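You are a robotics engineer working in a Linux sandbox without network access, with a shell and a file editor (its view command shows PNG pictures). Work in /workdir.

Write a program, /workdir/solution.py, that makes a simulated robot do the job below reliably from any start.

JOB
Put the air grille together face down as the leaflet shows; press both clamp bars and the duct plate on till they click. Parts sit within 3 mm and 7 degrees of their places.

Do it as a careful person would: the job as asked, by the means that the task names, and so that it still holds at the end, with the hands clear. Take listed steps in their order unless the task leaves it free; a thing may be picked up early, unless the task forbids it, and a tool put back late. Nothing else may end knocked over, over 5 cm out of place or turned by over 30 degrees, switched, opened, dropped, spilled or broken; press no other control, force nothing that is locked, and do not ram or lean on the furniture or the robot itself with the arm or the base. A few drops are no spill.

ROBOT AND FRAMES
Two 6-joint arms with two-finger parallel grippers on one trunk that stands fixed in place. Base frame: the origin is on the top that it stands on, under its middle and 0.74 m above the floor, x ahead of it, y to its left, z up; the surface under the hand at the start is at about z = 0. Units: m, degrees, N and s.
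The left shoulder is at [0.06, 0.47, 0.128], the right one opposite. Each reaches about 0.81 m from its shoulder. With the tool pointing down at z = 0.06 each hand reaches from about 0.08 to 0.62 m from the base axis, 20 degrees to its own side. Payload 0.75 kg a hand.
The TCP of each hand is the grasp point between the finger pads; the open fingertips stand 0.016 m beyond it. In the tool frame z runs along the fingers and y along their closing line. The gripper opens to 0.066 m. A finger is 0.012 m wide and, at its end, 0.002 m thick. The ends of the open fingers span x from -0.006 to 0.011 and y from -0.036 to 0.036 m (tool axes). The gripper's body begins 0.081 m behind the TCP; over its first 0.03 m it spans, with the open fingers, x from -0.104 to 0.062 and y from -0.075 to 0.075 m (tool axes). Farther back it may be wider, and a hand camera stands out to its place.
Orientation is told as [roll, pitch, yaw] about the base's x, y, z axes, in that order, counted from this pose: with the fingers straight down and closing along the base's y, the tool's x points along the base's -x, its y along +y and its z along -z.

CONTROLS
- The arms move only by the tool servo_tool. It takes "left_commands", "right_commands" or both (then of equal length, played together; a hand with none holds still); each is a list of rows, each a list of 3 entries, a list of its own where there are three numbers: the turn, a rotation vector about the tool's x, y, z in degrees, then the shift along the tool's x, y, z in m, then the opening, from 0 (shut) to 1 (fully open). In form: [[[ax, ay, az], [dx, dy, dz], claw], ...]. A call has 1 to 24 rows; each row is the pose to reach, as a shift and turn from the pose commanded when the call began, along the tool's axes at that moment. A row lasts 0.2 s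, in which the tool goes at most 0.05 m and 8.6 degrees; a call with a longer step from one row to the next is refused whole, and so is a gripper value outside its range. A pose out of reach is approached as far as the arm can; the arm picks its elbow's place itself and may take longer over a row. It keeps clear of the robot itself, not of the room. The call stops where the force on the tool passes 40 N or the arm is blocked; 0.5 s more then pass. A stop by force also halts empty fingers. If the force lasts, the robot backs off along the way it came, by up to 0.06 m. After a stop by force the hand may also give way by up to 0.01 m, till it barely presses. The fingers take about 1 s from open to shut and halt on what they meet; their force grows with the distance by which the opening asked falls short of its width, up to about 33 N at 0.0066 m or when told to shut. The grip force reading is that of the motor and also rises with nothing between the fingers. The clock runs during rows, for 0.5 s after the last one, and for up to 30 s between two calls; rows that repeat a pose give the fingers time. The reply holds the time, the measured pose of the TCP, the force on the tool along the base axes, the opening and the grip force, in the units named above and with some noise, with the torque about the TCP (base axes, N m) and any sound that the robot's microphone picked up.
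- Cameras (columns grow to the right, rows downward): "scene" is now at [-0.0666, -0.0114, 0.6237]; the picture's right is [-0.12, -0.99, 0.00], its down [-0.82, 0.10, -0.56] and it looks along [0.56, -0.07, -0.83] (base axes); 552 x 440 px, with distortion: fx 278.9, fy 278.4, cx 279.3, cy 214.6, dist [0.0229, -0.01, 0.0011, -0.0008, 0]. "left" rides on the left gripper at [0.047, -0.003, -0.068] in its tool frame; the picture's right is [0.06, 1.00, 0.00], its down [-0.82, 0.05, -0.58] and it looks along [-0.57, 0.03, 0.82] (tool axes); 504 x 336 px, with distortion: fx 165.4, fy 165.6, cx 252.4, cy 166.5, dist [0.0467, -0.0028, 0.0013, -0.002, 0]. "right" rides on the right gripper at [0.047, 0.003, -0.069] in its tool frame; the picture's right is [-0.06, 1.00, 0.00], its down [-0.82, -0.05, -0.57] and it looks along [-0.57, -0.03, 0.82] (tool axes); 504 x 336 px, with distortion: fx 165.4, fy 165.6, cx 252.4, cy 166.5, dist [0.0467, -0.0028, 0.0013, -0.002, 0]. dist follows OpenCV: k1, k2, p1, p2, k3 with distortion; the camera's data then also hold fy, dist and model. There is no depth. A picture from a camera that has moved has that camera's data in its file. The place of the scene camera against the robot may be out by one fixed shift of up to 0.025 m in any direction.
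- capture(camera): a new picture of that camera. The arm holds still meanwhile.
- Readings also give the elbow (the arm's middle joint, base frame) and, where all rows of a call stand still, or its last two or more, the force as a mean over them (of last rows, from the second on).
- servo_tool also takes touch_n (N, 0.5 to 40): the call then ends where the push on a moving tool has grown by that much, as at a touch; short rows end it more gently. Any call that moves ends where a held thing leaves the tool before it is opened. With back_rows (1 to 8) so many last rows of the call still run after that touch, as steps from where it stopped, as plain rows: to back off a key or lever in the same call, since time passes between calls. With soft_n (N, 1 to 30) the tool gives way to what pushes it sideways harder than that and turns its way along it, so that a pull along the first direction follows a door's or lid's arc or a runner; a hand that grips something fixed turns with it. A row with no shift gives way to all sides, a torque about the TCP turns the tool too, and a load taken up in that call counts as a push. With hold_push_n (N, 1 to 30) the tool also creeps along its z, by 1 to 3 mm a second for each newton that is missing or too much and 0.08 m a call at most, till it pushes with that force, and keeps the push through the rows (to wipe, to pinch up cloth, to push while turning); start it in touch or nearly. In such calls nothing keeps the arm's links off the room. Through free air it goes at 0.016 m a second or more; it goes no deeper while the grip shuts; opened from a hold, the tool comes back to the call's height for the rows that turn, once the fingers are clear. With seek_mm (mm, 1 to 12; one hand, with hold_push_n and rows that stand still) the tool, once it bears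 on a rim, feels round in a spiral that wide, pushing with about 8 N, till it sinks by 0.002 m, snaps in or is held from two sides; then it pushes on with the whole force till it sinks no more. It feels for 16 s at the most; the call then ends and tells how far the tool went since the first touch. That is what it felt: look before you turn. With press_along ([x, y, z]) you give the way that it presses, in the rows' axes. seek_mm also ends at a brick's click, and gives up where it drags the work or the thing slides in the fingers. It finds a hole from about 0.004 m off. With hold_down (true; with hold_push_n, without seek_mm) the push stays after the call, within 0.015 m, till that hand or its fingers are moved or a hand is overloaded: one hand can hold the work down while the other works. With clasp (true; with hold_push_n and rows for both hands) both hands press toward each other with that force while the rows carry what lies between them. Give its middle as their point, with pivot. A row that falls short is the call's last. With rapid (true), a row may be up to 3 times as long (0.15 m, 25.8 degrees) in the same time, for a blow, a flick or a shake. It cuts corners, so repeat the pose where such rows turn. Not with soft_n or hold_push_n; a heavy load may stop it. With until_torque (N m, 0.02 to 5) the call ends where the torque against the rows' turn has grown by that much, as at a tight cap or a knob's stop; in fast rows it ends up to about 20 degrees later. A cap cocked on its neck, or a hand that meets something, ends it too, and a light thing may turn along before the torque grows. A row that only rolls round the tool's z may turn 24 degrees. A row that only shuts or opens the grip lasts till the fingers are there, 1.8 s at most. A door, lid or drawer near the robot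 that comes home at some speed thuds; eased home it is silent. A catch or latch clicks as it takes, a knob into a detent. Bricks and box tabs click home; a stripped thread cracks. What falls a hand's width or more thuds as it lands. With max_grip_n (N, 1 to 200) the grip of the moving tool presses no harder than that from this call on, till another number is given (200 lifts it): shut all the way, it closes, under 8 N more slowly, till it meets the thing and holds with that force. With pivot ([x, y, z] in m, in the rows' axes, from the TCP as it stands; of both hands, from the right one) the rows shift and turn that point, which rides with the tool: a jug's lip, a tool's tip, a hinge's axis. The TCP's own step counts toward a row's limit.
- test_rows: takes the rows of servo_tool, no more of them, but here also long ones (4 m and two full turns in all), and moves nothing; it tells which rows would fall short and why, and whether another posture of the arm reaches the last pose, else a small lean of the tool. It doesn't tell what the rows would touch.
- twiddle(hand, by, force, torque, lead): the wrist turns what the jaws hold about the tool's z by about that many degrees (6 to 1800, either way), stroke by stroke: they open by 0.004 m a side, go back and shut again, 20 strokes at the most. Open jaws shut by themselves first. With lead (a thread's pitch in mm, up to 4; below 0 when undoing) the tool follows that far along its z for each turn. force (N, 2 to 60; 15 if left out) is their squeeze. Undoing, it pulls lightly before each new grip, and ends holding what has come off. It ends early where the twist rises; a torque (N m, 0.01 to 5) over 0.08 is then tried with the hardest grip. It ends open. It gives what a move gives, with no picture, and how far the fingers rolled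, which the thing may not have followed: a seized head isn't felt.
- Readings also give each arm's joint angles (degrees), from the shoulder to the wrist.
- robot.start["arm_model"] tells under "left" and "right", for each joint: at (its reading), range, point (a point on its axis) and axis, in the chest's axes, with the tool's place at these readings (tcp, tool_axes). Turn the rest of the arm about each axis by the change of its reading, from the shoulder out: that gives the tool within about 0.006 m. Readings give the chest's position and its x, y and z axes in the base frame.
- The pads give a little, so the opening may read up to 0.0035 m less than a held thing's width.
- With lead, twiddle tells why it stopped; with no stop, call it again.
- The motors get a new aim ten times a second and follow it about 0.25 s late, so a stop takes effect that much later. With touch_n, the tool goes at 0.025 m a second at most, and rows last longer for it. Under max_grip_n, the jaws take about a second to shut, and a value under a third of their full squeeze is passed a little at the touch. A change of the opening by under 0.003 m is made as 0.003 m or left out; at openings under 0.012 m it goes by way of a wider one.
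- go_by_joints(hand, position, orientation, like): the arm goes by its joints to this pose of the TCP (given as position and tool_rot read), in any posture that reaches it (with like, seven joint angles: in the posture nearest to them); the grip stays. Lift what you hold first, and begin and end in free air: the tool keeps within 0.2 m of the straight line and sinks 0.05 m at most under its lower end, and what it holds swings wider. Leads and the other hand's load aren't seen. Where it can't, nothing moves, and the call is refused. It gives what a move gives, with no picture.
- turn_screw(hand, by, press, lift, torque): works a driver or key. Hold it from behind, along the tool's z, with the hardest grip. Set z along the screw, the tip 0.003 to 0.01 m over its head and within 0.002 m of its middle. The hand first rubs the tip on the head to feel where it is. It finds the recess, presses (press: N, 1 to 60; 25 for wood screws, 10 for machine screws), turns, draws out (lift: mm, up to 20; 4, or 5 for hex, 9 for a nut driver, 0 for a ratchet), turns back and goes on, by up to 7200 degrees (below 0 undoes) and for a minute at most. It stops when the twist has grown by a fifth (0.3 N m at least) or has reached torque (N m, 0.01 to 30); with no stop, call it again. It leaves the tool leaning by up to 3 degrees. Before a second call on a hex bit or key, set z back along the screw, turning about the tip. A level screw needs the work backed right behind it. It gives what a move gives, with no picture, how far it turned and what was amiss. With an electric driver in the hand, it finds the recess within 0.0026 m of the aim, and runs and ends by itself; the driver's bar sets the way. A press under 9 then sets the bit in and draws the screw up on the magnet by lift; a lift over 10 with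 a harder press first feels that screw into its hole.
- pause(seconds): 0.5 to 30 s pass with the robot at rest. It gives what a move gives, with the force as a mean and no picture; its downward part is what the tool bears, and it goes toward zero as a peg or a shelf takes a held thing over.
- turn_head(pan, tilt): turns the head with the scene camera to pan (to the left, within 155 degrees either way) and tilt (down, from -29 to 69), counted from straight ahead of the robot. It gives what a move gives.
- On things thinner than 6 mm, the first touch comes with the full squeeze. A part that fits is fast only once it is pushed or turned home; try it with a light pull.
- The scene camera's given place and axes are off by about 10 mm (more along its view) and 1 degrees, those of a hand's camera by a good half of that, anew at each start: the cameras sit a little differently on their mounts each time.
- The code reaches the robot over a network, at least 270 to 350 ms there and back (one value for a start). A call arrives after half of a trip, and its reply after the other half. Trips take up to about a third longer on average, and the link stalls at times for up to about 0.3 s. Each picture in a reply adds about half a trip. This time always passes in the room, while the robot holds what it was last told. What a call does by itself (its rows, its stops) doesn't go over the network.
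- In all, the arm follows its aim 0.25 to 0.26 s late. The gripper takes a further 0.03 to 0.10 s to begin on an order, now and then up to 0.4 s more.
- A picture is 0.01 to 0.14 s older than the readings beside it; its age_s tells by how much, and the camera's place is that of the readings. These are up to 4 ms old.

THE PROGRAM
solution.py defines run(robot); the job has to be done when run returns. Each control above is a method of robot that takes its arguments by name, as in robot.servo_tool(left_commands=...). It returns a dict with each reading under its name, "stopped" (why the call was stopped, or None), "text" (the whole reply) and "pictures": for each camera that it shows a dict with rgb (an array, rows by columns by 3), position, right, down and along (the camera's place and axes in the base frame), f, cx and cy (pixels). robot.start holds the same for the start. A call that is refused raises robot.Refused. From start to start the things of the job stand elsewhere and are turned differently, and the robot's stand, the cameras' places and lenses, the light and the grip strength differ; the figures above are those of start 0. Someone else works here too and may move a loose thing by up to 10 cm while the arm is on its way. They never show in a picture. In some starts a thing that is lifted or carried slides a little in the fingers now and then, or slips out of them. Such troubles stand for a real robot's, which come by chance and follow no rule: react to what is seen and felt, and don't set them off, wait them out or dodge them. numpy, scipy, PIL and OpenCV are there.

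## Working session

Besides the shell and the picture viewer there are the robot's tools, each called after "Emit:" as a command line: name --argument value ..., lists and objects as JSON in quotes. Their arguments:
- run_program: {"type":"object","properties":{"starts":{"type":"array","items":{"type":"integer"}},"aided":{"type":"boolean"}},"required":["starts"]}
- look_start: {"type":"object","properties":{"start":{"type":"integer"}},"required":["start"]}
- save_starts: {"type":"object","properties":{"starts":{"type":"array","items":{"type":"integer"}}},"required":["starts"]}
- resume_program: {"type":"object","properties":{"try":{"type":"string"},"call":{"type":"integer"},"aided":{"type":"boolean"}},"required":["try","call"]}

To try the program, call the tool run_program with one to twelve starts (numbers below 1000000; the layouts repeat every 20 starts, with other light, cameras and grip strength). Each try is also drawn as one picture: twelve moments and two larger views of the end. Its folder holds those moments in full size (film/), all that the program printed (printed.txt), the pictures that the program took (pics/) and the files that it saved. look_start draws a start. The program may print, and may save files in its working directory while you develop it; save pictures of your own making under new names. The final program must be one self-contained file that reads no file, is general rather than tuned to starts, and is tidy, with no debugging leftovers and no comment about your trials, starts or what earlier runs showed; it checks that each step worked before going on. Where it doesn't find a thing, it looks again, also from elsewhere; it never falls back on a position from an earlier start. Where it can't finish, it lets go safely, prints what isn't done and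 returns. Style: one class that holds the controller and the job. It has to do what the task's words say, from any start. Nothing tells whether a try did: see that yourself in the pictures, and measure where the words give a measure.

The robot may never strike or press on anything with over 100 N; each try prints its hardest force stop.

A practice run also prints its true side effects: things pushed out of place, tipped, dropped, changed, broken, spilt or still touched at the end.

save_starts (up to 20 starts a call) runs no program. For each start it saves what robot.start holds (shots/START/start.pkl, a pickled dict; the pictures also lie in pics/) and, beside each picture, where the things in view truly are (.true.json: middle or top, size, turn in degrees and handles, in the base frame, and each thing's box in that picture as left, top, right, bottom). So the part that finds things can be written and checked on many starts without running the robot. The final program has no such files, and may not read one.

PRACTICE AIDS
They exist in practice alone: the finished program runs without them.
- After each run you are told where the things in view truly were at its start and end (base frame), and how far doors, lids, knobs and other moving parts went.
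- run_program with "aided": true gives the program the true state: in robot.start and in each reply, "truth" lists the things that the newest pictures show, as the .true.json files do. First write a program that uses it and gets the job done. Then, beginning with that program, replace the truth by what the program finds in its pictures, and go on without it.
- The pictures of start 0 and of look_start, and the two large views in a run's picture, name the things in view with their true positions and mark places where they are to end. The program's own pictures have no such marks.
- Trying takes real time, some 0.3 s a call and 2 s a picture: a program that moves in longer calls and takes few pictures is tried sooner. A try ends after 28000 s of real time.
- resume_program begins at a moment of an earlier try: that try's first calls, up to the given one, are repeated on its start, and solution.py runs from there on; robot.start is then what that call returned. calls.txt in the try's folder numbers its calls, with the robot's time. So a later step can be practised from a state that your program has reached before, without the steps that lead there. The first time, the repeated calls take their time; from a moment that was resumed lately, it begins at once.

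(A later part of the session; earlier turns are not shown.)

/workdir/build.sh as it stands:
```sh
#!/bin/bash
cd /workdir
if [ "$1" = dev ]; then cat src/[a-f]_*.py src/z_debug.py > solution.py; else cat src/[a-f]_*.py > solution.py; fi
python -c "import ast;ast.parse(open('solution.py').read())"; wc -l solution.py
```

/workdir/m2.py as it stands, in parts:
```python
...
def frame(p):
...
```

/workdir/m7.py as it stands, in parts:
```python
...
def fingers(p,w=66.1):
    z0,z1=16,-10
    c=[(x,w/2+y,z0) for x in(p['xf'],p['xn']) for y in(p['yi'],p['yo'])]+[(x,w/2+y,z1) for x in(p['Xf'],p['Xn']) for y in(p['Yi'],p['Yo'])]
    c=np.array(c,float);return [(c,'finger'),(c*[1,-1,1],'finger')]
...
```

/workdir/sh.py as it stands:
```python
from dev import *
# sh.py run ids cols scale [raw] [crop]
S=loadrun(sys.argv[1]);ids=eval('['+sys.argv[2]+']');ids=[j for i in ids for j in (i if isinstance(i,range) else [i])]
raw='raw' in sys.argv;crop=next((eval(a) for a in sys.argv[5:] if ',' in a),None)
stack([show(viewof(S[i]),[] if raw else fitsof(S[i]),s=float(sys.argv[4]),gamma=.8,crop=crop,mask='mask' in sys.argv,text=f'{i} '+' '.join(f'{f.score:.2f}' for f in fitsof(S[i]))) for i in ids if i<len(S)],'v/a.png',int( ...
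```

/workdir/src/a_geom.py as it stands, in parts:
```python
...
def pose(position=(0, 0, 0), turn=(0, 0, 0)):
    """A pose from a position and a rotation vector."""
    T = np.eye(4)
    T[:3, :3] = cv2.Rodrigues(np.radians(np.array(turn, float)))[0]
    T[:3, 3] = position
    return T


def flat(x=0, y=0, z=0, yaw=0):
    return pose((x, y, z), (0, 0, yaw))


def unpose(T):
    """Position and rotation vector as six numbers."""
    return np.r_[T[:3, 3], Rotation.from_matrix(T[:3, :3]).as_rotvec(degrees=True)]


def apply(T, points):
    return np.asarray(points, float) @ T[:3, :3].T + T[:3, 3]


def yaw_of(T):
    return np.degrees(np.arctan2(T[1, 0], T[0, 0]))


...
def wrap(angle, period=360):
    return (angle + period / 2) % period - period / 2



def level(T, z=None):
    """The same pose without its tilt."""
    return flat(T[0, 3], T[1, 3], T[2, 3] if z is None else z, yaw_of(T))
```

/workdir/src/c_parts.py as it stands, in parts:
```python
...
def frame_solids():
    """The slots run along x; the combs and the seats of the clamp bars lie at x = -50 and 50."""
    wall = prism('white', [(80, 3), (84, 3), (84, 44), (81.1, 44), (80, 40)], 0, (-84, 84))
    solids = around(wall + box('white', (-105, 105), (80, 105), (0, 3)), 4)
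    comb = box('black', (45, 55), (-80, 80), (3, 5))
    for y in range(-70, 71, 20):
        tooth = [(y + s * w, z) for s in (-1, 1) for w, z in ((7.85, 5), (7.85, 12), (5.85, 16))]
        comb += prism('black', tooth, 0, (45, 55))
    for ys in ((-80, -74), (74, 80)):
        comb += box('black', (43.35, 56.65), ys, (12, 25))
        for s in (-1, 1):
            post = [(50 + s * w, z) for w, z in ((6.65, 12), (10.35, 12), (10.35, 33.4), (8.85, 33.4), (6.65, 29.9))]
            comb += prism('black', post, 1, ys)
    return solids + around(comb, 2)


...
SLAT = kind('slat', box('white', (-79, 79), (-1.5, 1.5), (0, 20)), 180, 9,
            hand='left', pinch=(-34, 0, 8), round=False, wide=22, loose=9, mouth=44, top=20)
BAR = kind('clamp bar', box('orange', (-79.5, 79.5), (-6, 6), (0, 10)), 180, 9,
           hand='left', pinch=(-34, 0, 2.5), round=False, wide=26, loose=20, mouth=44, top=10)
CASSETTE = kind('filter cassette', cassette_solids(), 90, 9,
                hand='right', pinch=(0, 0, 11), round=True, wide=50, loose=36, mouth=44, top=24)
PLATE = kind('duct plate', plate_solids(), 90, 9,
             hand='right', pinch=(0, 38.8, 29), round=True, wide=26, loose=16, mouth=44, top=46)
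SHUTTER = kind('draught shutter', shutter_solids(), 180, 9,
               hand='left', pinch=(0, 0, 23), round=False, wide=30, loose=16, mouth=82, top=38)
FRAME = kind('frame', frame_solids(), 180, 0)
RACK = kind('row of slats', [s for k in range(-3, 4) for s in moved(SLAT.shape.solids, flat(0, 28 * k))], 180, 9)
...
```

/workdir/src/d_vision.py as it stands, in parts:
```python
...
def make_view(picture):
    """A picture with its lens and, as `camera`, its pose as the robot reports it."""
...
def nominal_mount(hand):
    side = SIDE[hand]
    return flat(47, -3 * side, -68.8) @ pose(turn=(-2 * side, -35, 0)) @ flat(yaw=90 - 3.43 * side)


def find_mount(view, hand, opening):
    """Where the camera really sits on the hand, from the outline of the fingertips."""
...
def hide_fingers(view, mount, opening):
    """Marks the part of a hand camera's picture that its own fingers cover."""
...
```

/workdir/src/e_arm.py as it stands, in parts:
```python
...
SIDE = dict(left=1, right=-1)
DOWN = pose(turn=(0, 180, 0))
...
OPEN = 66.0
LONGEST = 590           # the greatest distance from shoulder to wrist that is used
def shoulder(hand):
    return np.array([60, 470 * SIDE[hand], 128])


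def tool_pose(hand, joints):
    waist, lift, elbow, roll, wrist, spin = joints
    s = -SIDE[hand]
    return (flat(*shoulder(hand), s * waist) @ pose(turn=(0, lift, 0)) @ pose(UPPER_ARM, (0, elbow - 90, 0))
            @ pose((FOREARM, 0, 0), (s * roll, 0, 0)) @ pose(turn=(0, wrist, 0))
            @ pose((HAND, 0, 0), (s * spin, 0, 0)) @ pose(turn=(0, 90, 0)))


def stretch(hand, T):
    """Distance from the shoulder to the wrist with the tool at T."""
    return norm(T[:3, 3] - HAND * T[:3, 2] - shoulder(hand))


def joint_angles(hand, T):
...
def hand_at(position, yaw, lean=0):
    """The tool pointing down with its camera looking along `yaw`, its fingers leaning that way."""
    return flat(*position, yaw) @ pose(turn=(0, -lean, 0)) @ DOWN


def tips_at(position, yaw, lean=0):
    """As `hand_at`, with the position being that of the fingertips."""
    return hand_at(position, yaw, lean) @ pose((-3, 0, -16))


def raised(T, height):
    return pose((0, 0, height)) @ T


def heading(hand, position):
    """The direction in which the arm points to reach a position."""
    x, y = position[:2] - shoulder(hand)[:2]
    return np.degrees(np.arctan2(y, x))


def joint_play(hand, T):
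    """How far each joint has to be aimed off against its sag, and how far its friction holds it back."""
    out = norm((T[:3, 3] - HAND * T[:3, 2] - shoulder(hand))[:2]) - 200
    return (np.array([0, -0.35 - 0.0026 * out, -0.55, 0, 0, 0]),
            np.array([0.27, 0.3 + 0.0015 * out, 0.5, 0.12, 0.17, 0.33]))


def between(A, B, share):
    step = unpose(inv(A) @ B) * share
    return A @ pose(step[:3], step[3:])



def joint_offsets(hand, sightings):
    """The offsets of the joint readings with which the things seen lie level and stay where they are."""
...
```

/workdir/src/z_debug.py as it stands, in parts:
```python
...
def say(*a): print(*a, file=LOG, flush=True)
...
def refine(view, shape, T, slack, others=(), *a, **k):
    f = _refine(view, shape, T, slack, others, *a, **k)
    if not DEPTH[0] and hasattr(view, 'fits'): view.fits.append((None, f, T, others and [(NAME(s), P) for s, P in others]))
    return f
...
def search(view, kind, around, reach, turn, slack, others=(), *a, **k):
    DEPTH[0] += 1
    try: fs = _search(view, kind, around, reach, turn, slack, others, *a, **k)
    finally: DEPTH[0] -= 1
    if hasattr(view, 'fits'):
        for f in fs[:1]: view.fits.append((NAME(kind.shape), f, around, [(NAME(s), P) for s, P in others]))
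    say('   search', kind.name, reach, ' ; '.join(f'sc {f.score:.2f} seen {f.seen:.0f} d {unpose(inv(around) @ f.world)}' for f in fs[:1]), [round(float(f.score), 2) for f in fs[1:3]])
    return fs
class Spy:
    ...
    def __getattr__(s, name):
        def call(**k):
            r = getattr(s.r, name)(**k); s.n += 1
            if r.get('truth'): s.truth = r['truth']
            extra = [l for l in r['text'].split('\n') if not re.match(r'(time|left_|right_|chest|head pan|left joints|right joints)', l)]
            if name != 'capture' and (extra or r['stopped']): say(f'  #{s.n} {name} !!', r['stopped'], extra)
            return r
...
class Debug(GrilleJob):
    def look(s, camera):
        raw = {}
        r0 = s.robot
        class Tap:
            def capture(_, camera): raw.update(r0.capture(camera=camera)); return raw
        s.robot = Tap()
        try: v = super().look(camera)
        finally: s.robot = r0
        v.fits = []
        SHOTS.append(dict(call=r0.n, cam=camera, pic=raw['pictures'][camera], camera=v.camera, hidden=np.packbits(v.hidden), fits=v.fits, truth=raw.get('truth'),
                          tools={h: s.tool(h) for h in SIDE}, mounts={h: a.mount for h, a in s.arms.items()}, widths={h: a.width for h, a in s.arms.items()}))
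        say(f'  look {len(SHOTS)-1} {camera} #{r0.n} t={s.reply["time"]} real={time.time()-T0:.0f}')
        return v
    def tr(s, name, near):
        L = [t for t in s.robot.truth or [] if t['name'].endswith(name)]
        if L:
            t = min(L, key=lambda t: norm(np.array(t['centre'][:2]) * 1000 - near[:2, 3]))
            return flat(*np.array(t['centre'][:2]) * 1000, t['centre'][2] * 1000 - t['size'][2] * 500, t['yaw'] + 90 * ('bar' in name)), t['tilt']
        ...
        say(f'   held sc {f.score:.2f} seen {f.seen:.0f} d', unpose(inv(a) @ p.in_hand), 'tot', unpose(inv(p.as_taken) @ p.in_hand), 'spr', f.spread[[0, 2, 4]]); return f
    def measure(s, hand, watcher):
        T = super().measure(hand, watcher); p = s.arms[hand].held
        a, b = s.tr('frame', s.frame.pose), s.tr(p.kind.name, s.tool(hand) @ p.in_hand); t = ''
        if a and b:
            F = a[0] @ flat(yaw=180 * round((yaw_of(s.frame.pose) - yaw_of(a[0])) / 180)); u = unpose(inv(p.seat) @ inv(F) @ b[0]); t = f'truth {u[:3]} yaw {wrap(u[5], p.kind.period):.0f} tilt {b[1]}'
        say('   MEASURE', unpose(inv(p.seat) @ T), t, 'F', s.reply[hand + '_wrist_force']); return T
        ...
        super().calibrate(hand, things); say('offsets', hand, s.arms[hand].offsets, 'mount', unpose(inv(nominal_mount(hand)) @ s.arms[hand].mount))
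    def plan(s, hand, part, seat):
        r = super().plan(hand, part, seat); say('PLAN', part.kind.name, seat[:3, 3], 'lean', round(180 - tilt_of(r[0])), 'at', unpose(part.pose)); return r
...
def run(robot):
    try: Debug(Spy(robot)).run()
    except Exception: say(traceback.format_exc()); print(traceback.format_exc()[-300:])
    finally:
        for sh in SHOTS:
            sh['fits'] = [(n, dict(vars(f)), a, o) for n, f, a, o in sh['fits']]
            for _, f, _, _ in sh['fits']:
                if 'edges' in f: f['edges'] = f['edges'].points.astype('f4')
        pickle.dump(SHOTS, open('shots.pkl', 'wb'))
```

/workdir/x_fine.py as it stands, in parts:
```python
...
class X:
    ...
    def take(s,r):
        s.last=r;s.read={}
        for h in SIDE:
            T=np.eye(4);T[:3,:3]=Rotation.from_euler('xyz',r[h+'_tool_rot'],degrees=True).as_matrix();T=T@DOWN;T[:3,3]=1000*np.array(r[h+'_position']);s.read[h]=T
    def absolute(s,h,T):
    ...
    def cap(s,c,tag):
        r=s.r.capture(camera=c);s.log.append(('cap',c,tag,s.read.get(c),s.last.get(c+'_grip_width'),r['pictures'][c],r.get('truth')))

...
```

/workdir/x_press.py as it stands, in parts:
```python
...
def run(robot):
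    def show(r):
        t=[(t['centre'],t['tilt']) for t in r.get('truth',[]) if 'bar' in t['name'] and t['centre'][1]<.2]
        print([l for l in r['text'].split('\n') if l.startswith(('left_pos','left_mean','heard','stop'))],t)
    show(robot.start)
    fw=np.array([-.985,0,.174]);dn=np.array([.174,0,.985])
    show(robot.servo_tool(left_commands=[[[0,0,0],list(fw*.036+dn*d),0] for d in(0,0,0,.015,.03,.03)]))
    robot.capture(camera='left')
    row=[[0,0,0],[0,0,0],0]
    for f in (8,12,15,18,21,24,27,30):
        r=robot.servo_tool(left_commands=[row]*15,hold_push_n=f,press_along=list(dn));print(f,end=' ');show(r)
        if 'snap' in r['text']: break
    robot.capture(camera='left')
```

```bash
cd /workdir
python - <<'E'
s=open('src/c_parts.py').read()
s=s.replace("pinch=(-34, 0, 8)","pinch=(-32, 0, 8)").replace("pinch=(-34, 0, 2.5)","pinch=(-30, 0, 2.5)")
s=s.replace("comb = box('black', (45, 55), (-80, 80), (3, 5))","comb = box('black', (45, 55), (-80, 80), (3, 4))").replace("((7.85, 5), (7.85, 12)","((7.85, 4), (7.85, 12)").replace("ys, (12, 25))","ys, (12, 24))")
open('src/c_parts.py','w').write(s)
E
cat > src/f_job.py <<'E'


# ---------------------------------------------------------------- the job

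STEPS = ([(SLAT, flat(0, y, 4)) for y in range(-60, 61, 20)] + [(BAR, flat(x, 0, 24, 90)) for x in (-50, 50)]
         + [(CASSETTE, flat(z=34)), (PLATE, flat(z=36)), (SHUTTER, flat(z=59.5))])
PARKING = dict(left=hand_at((250, 400, 210), -20), right=hand_at((250, -400, 210), 20))
LEVEL, TILTED = (10, 10, 4, 0.5, 0.5, 5), (10, 10, 6, 5, 5, 5)      # how far off a pose may be, for `refine`


def new_thing(kind, T):
    return Record(identity=object(), kind=kind, pose=T)


def expect(condition, trouble):
    if not condition:
        raise RuntimeError(trouble)


class GrilleJob:
    """The controller of both arms and the steps of the assembly."""

    def __init__(self, robot):
        self.robot = robot
        self.arms = {hand: Record(offsets=np.zeros(6), opening=OPEN, sightings=[], held=None, aim=None)
                     for hand in SIDE}
        self.note(robot.start)
        for hand, arm in self.arms.items():
            arm.mount, _ = find_mount(make_view(robot.start['pictures'][hand]), hand, arm.width)
        self.frame = None
        self.scene_shift = np.zeros(3)
        self.leads = {}
        self.fitted = []

    # ------------------------------------------------------------ moving

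    def note(self, reply):
        self.reply = reply
        for hand, arm in self.arms.items():
            turn = Rotation.from_euler('xyz', reply[hand + '_tool_rot'], degrees=True).as_rotvec(degrees=True)
            arm.read = pose(1000 * np.array(reply[hand + '_position']), turn) @ DOWN
            arm.width = 1000 * reply[hand + '_grip_width']

    def tool(self, hand):
        """Where the tool really is: the joint readings corrected by their learnt offsets."""
        arm = self.arms[hand]
        return tool_pose(hand, joint_angles(hand, arm.read) + arm.offsets)

    def joints_for(self, hand, T):
        return joint_angles(hand, T) - self.arms[hand].offsets

    def reachable(self, hand, T):
        joints = self.joints_for(hand, T)
        return (stretch(hand, T) < 604 and stretch(hand, tool_pose(hand, joints)) < LONGEST
                and joints[2] < 168 and abs(joints[4]) < 120 and abs(joints[5]) < 165)

    def jump(self, hand, T):
        """Goes to a pose in free air by the joints, which also makes the commanded pose known."""
        aim = tool_pose(hand, self.joints_for(hand, T) + joint_play(hand, T)[0])
        turn = Rotation.from_matrix((aim @ DOWN)[:3, :3]).as_euler('xyz', degrees=True)
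        self.note(self.robot.go_by_joints(hand=hand, position=list(aim[:3, 3] / 1000), orientation=list(turn)))
        self.arms[hand].aim = aim

    def send(self, hand, aims, **options):
        """Plays commanded poses as rows."""
        arm = self.arms[hand]
        for first in range(0, len(aims), 24):
            batch = aims[first:first + 24]
            steps = [unpose(inv(arm.aim) @ aim) for aim in batch]
            rows = [[list(step[3:]), list(step[:3] / 1000), arm.opening / OPEN] for step in steps]
            self.note(self.robot.servo_tool(**{hand + '_commands': rows}, **options))
            arm.aim = batch[-1]
            expect(not self.reply['stopped'], self.reply['stopped'])

    def follow(self, hand, path, settle=2):
        """Runs through joint positions, aiming past the sag and the friction of each joint."""
        aims = []
        for before, joints in zip(path, path[1:]):
            sag, band = joint_play(hand, tool_pose(hand, joints))
            aims.append(tool_pose(hand, joints + sag + band * np.clip((joints - before) / 0.03, -1, 1)))
        self.send(hand, aims + aims[-1:] * settle + [tool_pose(hand, path[-1] + sag)])

    def line(self, hand, start, goal, pace):
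        return [self.joints_for(hand, between(start, goal, share)) for share in shares(start, goal, pace)]

    def glide(self, hand, goal, pace=15):
        """Goes straight to a pose."""
        self.follow(hand, self.line(hand, self.tool(hand), goal, pace))

    def travel(self, hand, goal, height=120):
        """Goes up to a safe height, swings over by the joints and comes down on a pose."""
        start = self.tool(hand)
        up, over = (within_reach(hand, raised(T, max(0, height - T[2, 3]))) for T in (start, goal))
        swing = np.linspace(self.joints_for(hand, up), self.joints_for(hand, over), 9)
        poses = [tool_pose(hand, joints) for joints in swing]
        count = np.ceil(8 * max(rows_needed(A, B, 35) for A, B in zip(poses, poses[1:]))) + 1
        self.follow(hand, self.line(hand, start, up, 25)[:-1] + list(np.linspace(swing[0], swing[-1], int(count)))
                    + self.line(hand, over, goal, 25)[1:])

    def steady(self, hand, goal, tolerance=0.7):
        """Goes to a nearby pose and aims anew until the readings agree with it."""
        upright = level(goal @ DOWN)
        for _ in range(5):
            miss = unpose(inv(upright) @ self.tool(hand) @ inv(goal) @ upright)
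            if (abs(miss) < tolerance * np.array([1, 1, 2, 1, 1, 0.6])).all():
                break
            self.glide(hand, goal)

    def grip(self, hand, opening):
        arm = self.arms[hand]
        arm.opening = opening
        self.send(hand, [arm.aim] * 3)

    def press(self, hand):
        """Pushes straight down, harder and harder; tells whether a click was heard."""
        arm = self.arms[hand]
        start = self.tool(hand)
        for force in (10, 14, 18, 22, 26, 30, 30):
            self.send(hand, [arm.aim] * 12, hold_push_n=force, press_along=list(-start[2, :3]))
            if 'heard' in self.reply['text']:
                return True
        return False

    def lift_off(self, hand, height=45):
        """Rises from a press, after which the commanded pose is not known."""
        arm = self.arms[hand]
        goal = within_reach(hand, raised(self.tool(hand), height))
        for _ in range(3):
            arm.aim = tool_pose(hand, joint_angles(hand, arm.read))
            if goal[2, 3] - self.tool(hand)[2, 3] > 15:
                self.glide(hand, goal)
        self.jump(hand, goal)

    def park(self, hand):
        if norm(self.tool(hand)[:3, 3] - PARKING[hand][:3, 3]) > 30:
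            self.travel(hand, PARKING[hand], 160)

    # ------------------------------------------------------------ seeing

    def look(self, camera):
        view = make_view(self.robot.capture(camera=camera)['pictures'][camera])
        if camera in SIDE:
            arm = self.arms[camera]
            hide_fingers(view, arm.mount, arm.width + (1 if arm.held else 0))
            view.camera = self.tool(camera) @ arm.mount
        else:
            view.camera[:3, 3] += self.scene_shift
        return view

    def bodies(self, without):
        """What may hide a thing: the frame, the parts in it and the parts in the hands."""
        bodies = [(FRAME.shape, self.frame.pose)] if without is not self.frame else []
        bodies += [(part.kind.shape, self.frame.pose @ part.seat) for part in self.fitted if part is not without]
        return bodies + [(arm.held.kind.shape, self.tool(hand) @ arm.held.in_hand)
                         for hand, arm in self.arms.items() if arm.held not in (None, without)]

    def sight(self, view, thing, reach, turn, slack=LEVEL, covered=False):
        """Finds a thing near where it was last seen and notes its pose; None if it is not there."""
        fits = search(view, thing.kind, thing.pose, reach, turn, slack, self.bodies(thing) if covered else (), 2)
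        if fits and fits[0].score > 0.45:
            thing.pose = fits[0].world
            return fits[0]

    def spot(self, kind):
        """Where things of a kind seem to lie in the scene camera's picture, the likeliest first."""
        fits = search(self.overview, kind, flat(350, 0, kind.floor), 400, 180, (30, 30, 10, 2, 2, 10),
                      tries=12 if kind is BAR else 6)
        return [fit.world for fit in fits if norm(fit.world[:2, 3]) < 750 and fit.score > 0.85 * fits[0].score]

    def calibrate(self, hand, thing):
        """Learns the offsets of an arm's joint readings from looks at a thing that lies level."""
        arm = self.arms[hand]
        for aside, height, turn in ((50, 190, -20), (-50, 150, 20)):
            yaw = heading(hand, thing.pose[:3, 3])
            spot = apply(flat(*thing.pose[:2, 3], 0, yaw), (-40, aside, height))
            self.travel(hand, within_reach(hand, hand_at(spot, yaw + turn, 8)))
            thing.pose = level(thing.pose, thing.kind.floor)
            fit = self.sight(self.look(hand), thing, 35 if arm.sightings else 55, 9, (30, 30, 10, 5, 5, 10))
            expect(fit, f'the {thing.kind.name} is not where it was')
            arm.sightings.append((thing, joint_angles(hand, arm.read), arm.mount @ fit.pose))
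            arm.offsets = joint_offsets(hand, arm.sightings)
            thing.pose = level(self.tool(hand) @ arm.mount @ fit.pose, thing.kind.floor)

    def get_bearings(self):
        """Finds the frame and the slats, and learns the errors of both arms and of the scene camera."""
        self.overview = self.look('scene')
        roughly = self.spot(FRAME)[0]
        self.frame = new_thing(FRAME, roughly)
        self.calibrate('right', self.frame)
        self.scene_shift = self.frame.pose[:3, 3] - roughly[:3, 3]
        self.overview.camera[:3, 3] += self.scene_shift
        self.calibrate('right', new_thing(CASSETTE, self.spot(CASSETTE)[0]))
        self.park('right')
        self.calibrate('left', self.frame)
        rack = new_thing(RACK, self.spot(RACK)[0])
        self.calibrate('left', rack)
        self.leads[SLAT.name] = sorted((rack.pose @ flat(0, 28 * k) for k in range(-3, 4)), key=lambda T: -T[0, 3])

    def measure_held(self, view, hand):
        """Finds how the part really lies in the fingers."""
        part = self.arms[hand].held
        slack = (4, 0.5, 0.8, 0.5, 1, 0.8) if part.kind in (SLAT, BAR) else (3, 3, 2, 2, 2, 3)
        to_camera = inv(self.arms[hand].mount)
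        fit = refine(view, part.kind.shape, to_camera @ part.in_hand, slack, prior=to_camera @ part.as_taken,
                     reaches=(8, 5, 3, 2))
        part.in_hand = inv(to_camera) @ fit.pose
        return fit

    def measure(self, hand, watcher):
        """How far the held part is from its seat; also renews the frame's pose for the hand that holds it."""
        part = self.arms[hand].held
        view = self.look(hand)
        expect(self.measure_held(view, hand).score > 0.3, f'the {part.kind.name} is not in the fingers')
        if watcher == hand:
            expect(self.sight(view, self.frame, 12, 3, covered=True), 'the frame is not where it was')
        else:
            view = self.look(watcher)
            in_frame = inv(self.frame.pose) @ self.tool(hand) @ part.in_hand
            inside = [(other.kind.shape, self.watched @ other.seat) for other in self.fitted]
            self.watched = search(view, FRAME, self.watched, 10, 3, LEVEL,
                                  inside + [(part.kind.shape, self.watched @ in_frame)], 2)[0].world
            fit = search(view, part.kind, self.watched @ in_frame, 15, 4, (10, 10, 6, 3, 3, 5),
                         [(FRAME.shape, self.watched)], 2)[0]
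            self.frame.pose = self.tool(hand) @ part.in_hand @ inv(fit.world) @ self.watched
        return unpose(inv(self.frame.pose @ part.seat) @ self.tool(hand) @ part.in_hand)

    # ------------------------------------------------------------ handling a part

    def plan(self, hand, part, seat):
        """The best grip (tool in the part's frame) and the way round that the part is to lie in its seat."""
        kind, options = part.kind, []
        turns = np.arange(0, 360, kind.period)
        for lean, yaw, turn in product(range(0, 26, 5), range(0, 360, 15) if kind.round else turns, turns):
            for side in (1, -1) if kind.pinch[1] else (1,):
                grip = flat(yaw=yaw) @ tips_at(np.multiply(kind.pinch, (1, side, 1)), 0, lean)
                take = raised(part.pose @ grip, 25)
                put = raised(self.frame.pose @ seat @ flat(yaw=turn) @ grip, kind.mouth + 10 - seat[2, 3])
                if self.reachable(hand, take) and self.reachable(hand, put):
                    cost = lean + 0.5 * max(stretch(hand, put) - 560, 0) + 0.3 * max(stretch(hand, take) - 560, 0)
                    cost += 0.05 * (abs(joint_angles(hand, take)[5]) + 2 * abs(joint_angles(hand, put)[5]))
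                    if kind in (SLAT, BAR):
                        cost += 3 * max((flat(yaw=-yaw) @ grip @ self.arms[hand].mount)[0, 3] + 87, 0)
                    options.append((cost, grip, seat @ flat(yaw=turn)))
        expect(options, f'the {kind.name} or its seat is out of reach')
        return min(options, key=lambda option: option[0])[1:]

    def find(self, kind):
        """A loose part of this kind."""
        if not self.leads.get(kind.name):
            self.leads[kind.name] = self.spot(kind)[::-1]
        return new_thing(kind, level(self.leads[kind.name].pop(), kind.floor))

    def pick(self, hand, part, seat):
        arm, kind = self.arms[hand], part.kind
        grip, _ = self.plan(hand, part, seat)
        arm.opening = kind.wide if kind is SLAT else OPEN
        self.travel(hand, within_reach(hand, raised(part.pose @ grip, 60)))
        slack = LEVEL if kind in (SLAT, BAR) else TILTED
        found = self.sight(self.look(hand), part, 12 if kind is SLAT else 20, 30 if kind is SHUTTER else 8, slack)
        expect(found, f'the {kind.name} is not where it was')
        if kind in (SLAT, BAR):
            part.pose = level(part.pose)
        grip, part.seat = self.plan(hand, part, seat)
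        clear = kind.top - kind.pinch[2] + 6
        arm.opening = max(kind.wide, 40) if kind.round else kind.wide
        self.travel(hand, raised(part.pose @ grip, clear), self.tool(hand)[2, 3] - 10)
        expect(self.sight(self.look(hand), part, 6, 2, slack), f'the {kind.name} is not where it was')
        arm.opening = kind.wide
        self.steady(hand, raised(part.pose @ grip, clear), 1.5)
        self.steady(hand, part.pose @ grip, 1)
        part.in_hand = inv(self.tool(hand)) @ part.pose
        self.grip(hand, 0)
        pinch = grip @ pose((3, 0, 16))
        miss = unpose(inv(pinch) @ grip @ part.in_hand @ pinch)
        part.in_hand = inv(grip) @ pinch @ pose(miss[:3] * (1, 0, 1), miss[3:] * (0, 1, 0)) @ inv(pinch)
        arm.held, part.as_taken = part, part.in_hand
        self.glide(hand, within_reach(hand, raised(self.tool(hand), 30)))

    def watch(self, hand):
        """Puts a hand where its camera sees the frame from a corner."""
        centre = self.frame.pose[:3, 3]
        yaw = heading(hand, centre)
        yaw += wrap(yaw_of(self.frame.pose) + 45 - yaw, 90)
        self.arms[hand].opening = OPEN
        self.travel(hand, hand_at(apply(flat(*centre[:2], 0, yaw), (-160, 0, 135)), yaw, 35), 150)
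        expect(self.sight(self.look(hand), self.frame, 25, 6, covered=True), 'the frame is not where it was')
        self.watched = self.frame.pose

    def place(self, hand, part):
        arm, kind = self.arms[hand], part.kind

        def above(height):
            return self.frame.pose @ raised(part.seat, height - part.seat[2, 3]) @ inv(part.in_hand)

        watcher = 'left'
        self.travel(hand, within_reach(hand, above(kind.mouth + 18)), above(kind.mouth + 25)[2, 3])
        self.measure(hand, watcher)
        for _ in range(4):
            self.steady(hand, above(kind.mouth + 4))
            miss = self.measure(hand, watcher)
            if abs(miss[:2]).max() < 0.9 and abs(miss[5]) < 0.6:
                break
        self.glide(hand, above(kind.mouth - 3), 4)
        self.measure(hand, watcher)
        if kind is SLAT:
            self.steady(hand, above(19))
        self.glide(hand, above(part.seat[2, 3] + (kind is BAR)), 5)
        self.measure(hand, watcher)
        if kind is BAR:
            self.grip(hand, kind.loose)
            self.steady(hand, above(part.seat[2, 3] + 1) @ part.in_hand @ flat(0, 0, 0) @ inv(part.in_hand), 1)
            along = 20 * np.sign(-(inv(part.in_hand))[0, 3])
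            part.in_hand = part.as_taken = part.in_hand @ flat(-along)
            self.steady(hand, above(part.seat[2, 3] + 1), 1)
            self.grip(hand, 0)
        if kind in (BAR, PLATE):
            self.press(hand)
        self.grip(hand, kind.loose)
        arm.held = None
        self.fitted.append(part)
        if kind in (BAR, PLATE):
            self.lift_off(hand)
        else:
            self.glide(hand, within_reach(hand, raised(self.tool(hand), 45)))

    def check(self, hand, part):
        """Looks whether a part sits in its seat."""
        self.arms[hand].opening = OPEN
        self.glide(hand, within_reach(hand, self.tool(hand) @ pose((-10, 0, 0))))
        view = self.look(hand)
        self.sight(view, self.frame, 12, 3, covered=True)
        part.pose = self.frame.pose @ part.seat
        self.sight(view, part, 6, 3, (5, 5, 5, 3, 3, 3), covered=True)
        return unpose(inv(self.frame.pose @ part.seat) @ part.pose)

    def run(self):
        for hand in SIDE:
            self.jump(hand, PARKING[hand])
        self.get_bearings()
        for kind, seat in STEPS:
            if kind is SHUTTER:
                self.park('right')
            if kind.hand == 'right':
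                self.watch('left')
            part = self.find(kind)
            self.pick(kind.hand, part, seat)
            self.place(kind.hand, part)
            self.check(kind.hand, part)
        self.park('left')


def run(robot):
    GrilleJob(robot).run()
E
cat >> src/e_arm.py <<'E'


def within_reach(hand, T):
    """The pose, drawn towards the shoulder as far as need be."""
    inward = (shoulder(hand) - T[:3, 3]) * (1, 1, 0)
    while stretch(hand, T) > LONGEST:
        T = pose(2 * inward / norm(inward)) @ T
    return T


def rows_needed(A, B, pace):
    change = unpose(inv(A) @ B)
    return max(norm(change[:3]) / pace, norm(change[3:]) / 6, 1e-3)


def shares(A, B, pace):
    return np.linspace(0, 1, int(np.ceil(rows_needed(A, B, pace))) + 1)
E
python - <<'E'
s=open('src/z_debug.py').read()
a=s.index("    def measure(s, hand, watcher):");b=s.index("    def plan(s")
s=s[:a]+'''    def rel(s, p, near):
        a, b = s.tr('frame', s.frame.pose), s.tr(p.kind.name, near)
        if a and b:
            F = a[0] @ flat(yaw=180 * round((yaw_of(s.frame.pose) - yaw_of(a[0])) / 180)); u = unpose(inv(p.seat) @ inv(F) @ b[0]); return f'truth {u[:3]} yaw {wrap(u[5], p.kind.period):.0f} tilt {b[1]}'
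    def measure(s, hand, watcher):
        m = super().measure(hand, watcher); p = s.arms[hand].held
        say('   MEASURE', m, s.rel(p, s.tool(hand) @ p.in_hand), 'F', s.reply[hand + '_wrist_force']); return m
    def check(s, hand, part):
        m = super().check(hand, part); say('   CHECK', part.kind.name, m, s.rel(part, part.pose)); return m
    def calibrate(s, hand, thing):
        super().calibrate(hand, thing); say('offsets', hand, s.arms[hand].offsets, 'mount', unpose(inv(nominal_mount(hand)) @ s.arms[hand].mount))
'''+s[b:]
s=s.replace("say(f'  #{s.n} {name} !!', r['stopped'], extra)","say(f'  #{s.n} {name} !!', r['stopped'], extra, {a: b for a, b in k.items() if a.endswith('_n')})")
s=s.replace("print(traceback.format_exc()[-300:])","print(traceback.format_exc().splitlines()[-1])")
open('src/z_debug.py','w').write(s)
E
./build.sh dev
```

```text
994 solution.py
```

Emit:
run_program --starts '[2,3,9]' --aided true

```text
start 2: the program ran to its end; ended at 382 s after 194 calls; force stops 0; side effects: ag slat6 is still touched; picture: runs/014_start2/film.png
truly, at the start (base frame, m): grille frame middle [0.29, 0.009, 0.022], turned -78.0 degrees; grille slat middle [0.168, 0.27, 0.019], turned -86.0 degrees; grille slat middle [0.196, 0.272, 0.019], turned -86.0 degrees; grille slat middle [0.224, 0.274, 0.019], turned -86.0 degrees; grille slat middle [0.252, 0.276, 0.019], turned -86.0 degrees; grille slat middle [0.28, 0.277, 0.019], turned -86.0 degrees; grille slat middle [0.308, 0.279, 0.019], turned -86.0 degrees; grille slat middle [0.336, 0.281, 0.019], turned -86.0 degrees; filter cassette middle [0.247, -0.25, 0.021], turned -89.0 degrees; draught shutter middle [0.459, 0.289, 0.028], turned -86.0 degrees; clamp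 bar middle [0.37, 0.283, 0.014], turned 4.0 degrees; clamp bar middle [0.402, 0.285, 0.014], turned 4.0 degrees; duct plate middle [0.442, -0.247, 0.032], turned -89.0 degrees; grille slat board middle [0.323, 0.28, 0.009], turned -86.0 degrees; grille filter board middle [0.347, -0.249, 0.005], turned -89.0 degrees; air grille leaflet middle [0.628, 0.002, 0.133], turned -89.0 degrees
truly, at the end (base frame, m): grille frame middle [0.289, 0.011, 0.022], turned -78.0 degrees; grille slat middle [0.23, -0.003, 0.014], turned -78.0 degrees; grille slat middle [0.25, 0.003, 0.014], turned -78.0 degrees; grille slat middle [0.269, 0.006, 0.014], turned -78.0 degrees; grille slat middle [0.289, 0.01, 0.014], turned -78.0 degrees; grille slat middle [0.309, 0.014, 0.014], turned -78.0 degrees; grille slat middle [0.328, 0.019, 0.014], turned -78.0 degrees; grille slat middle [0.347, 0.024, 0.048], turned -78.0 degrees; filter cassette middle [0.247, -0.25, 0.021], turned -89.0 degrees; draught shutter middle [0.459, 0.289, 0.028], turned -86.0 degrees; clamp bar middle [0.369, 0.283, 0.014], turned 4.0 degrees; clamp bar middle [0.401, 0.285, 0.014], turned 4.0 degrees; duct plate middle [0.442, -0.247, 0.032], turned -89.0 degrees; grille slat board middle [0.322, 0.28, 0.009], turned -86.0 degrees; grille filter board middle [0.347, -0.249, 0.005], turned -89.0 degrees; air grille leaflet middle [0.628, 0.002, 0.133], turned -89.0 degrees
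RuntimeError: the frame is not where it was

start 3: the program ran to its end; ended at 506 s after 256 calls; force stops 0; side effects: none; picture: runs/014_start3/film.png
truly, at the start (base frame, m): grille frame middle [0.295, 0.017, 0.022], turned 2.0 degrees; grille slat middle [0.225, 0.27, 0.019], turned -90.0 degrees; grille slat middle [0.253, 0.27, 0.019], turned -90.0 degrees; grille slat middle [0.281, 0.27, 0.019], turned -90.0 degrees; grille slat middle [0.309, 0.27, 0.019], turned -90.0 degrees; grille slat middle [0.337, 0.27, 0.019], turned -90.0 degrees; grille slat middle [0.365, 0.27, 0.019], turned -90.0 degrees; grille slat middle [0.393, 0.27, 0.019], turned -90.0 degrees; filter cassette middle [0.227, -0.236, 0.021], turned -75.0 degrees; draught shutter middle [0.569, 0.324, 0.026], turned 94.0 degrees; clamp bar middle [0.427, 0.27, 0.014], turned 0.0 degrees; clamp bar middle [0.459, 0.27, 0.014], turned 0.0 degrees; duct plate middle [0.487, -0.222, 0.032], turned -90.0 degrees; grille slat board middle [0.38, 0.27, 0.009], turned -90.0 degrees; grille filter board middle [0.392, -0.221, 0.005], turned -90.0 degrees; air grille leaflet middle [0.679, 0.023, 0.133], turned -90.0 degrees
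truly, at the end (base frame, m): grille frame middle [0.296, 0.014, 0.022], turned 2.0 degrees; grille slat middle [0.298, -0.046, 0.014], turned 2.0 degrees; grille slat middle [0.297, -0.026, 0.014], turned 3.0 degrees; grille slat middle [0.296, -0.006, 0.014], turned 3.0 degrees; grille slat middle [0.296, 0.014, 0.014], turned 3.0 degrees; grille slat middle [0.294, 0.035, 0.014], turned 2.0 degrees; grille slat middle [0.294, 0.054, 0.014], turned 2.0 degrees; grille slat middle [0.293, 0.074, 0.014], turned 3.0 degrees; filter cassette middle [0.227, -0.236, 0.021], turned -75.0 degrees; draught shutter middle [0.57, 0.324, 0.026], turned 94.0 degrees; clamp bar middle [0.415, 0.298, 0.014], turned 0.0 degrees; clamp bar middle [0.246, 0.012, 0.029], turned 2.0 degrees; duct plate middle [0.487, -0.222, 0.032], turned -90.0 degrees; grille slat board middle [0.38, 0.27, 0.009], turned -90.0 degrees; grille filter board middle [0.392, -0.221, 0.005], turned -90.0 degrees; air grille leaflet middle [0.679, 0.023, 0.133], turned -90.0 degrees
RuntimeError: the clamp bar is not in the fingers

start 9: the program ran to its end; ended at 664 s after 359 calls; force stops 1, the hardest at 40 N; side effects: ag plate is still touched; picture: runs/014_start9/film.png
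truly, at the start (base frame, m): grille frame middle [0.217, 0.023, 0.022], turned -91.0 degrees; grille slat middle [0.113, 0.258, 0.019], turned -85.0 degrees; grille slat middle [0.141, 0.26, 0.019], turned -85.0 degrees; grille slat middle [0.169, 0.263, 0.019], turned -85.0 degrees; grille slat middle [0.197, 0.265, 0.019], turned -85.0 degrees; grille slat middle [0.225, 0.268, 0.019], turned -85.0 degrees; grille slat middle [0.253, 0.27, 0.019], turned -85.0 degrees; grille slat middle [0.281, 0.272, 0.019], turned -85.0 degrees; filter cassette middle [0.14, -0.187, 0.021], turned 171.0 degrees; draught shutter middle [0.429, 0.351, 0.028], turned -89.0 degrees; clamp bar middle [0.315, 0.275, 0.014], turned 5.0 degrees; clamp bar middle [0.422, 0.2, 0.014], turned 161.0 degrees; duct plate middle [0.356, -0.321, 0.032], turned -96.0 degrees; air grille leaflet middle [0.576, 0.02, 0.133], turned -90.0 degrees; grille slat board middle [0.268, 0.271, 0.009], turned -85.0 degrees; grille filter board middle [0.29, -0.225, 0.005], turned -90.0 degrees
truly, at the end (base frame, m): grille frame middle [0.218, 0.024, 0.022], turned -91.0 degrees; filter cassette middle [0.219, 0.024, 0.046], turned 179.0 degrees; draught shutter middle [0.429, 0.351, 0.028], turned -89.0 degrees; duct plate middle [0.218, 0.024, 0.059], turned -91.0 degrees; grille slat board middle [0.268, 0.271, 0.009], turned -85.0 degrees; grille filter board middle [0.29, -0.225, 0.005], turned -90.0 degrees; air grille leaflet middle [0.576, 0.02, 0.133], turned -90.0 degrees
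RuntimeError: stopped in row 1 (right hand): the force on the tool passed its limit at 40 N (the readings are from after the stop); the commanded pose is now the measured one
```

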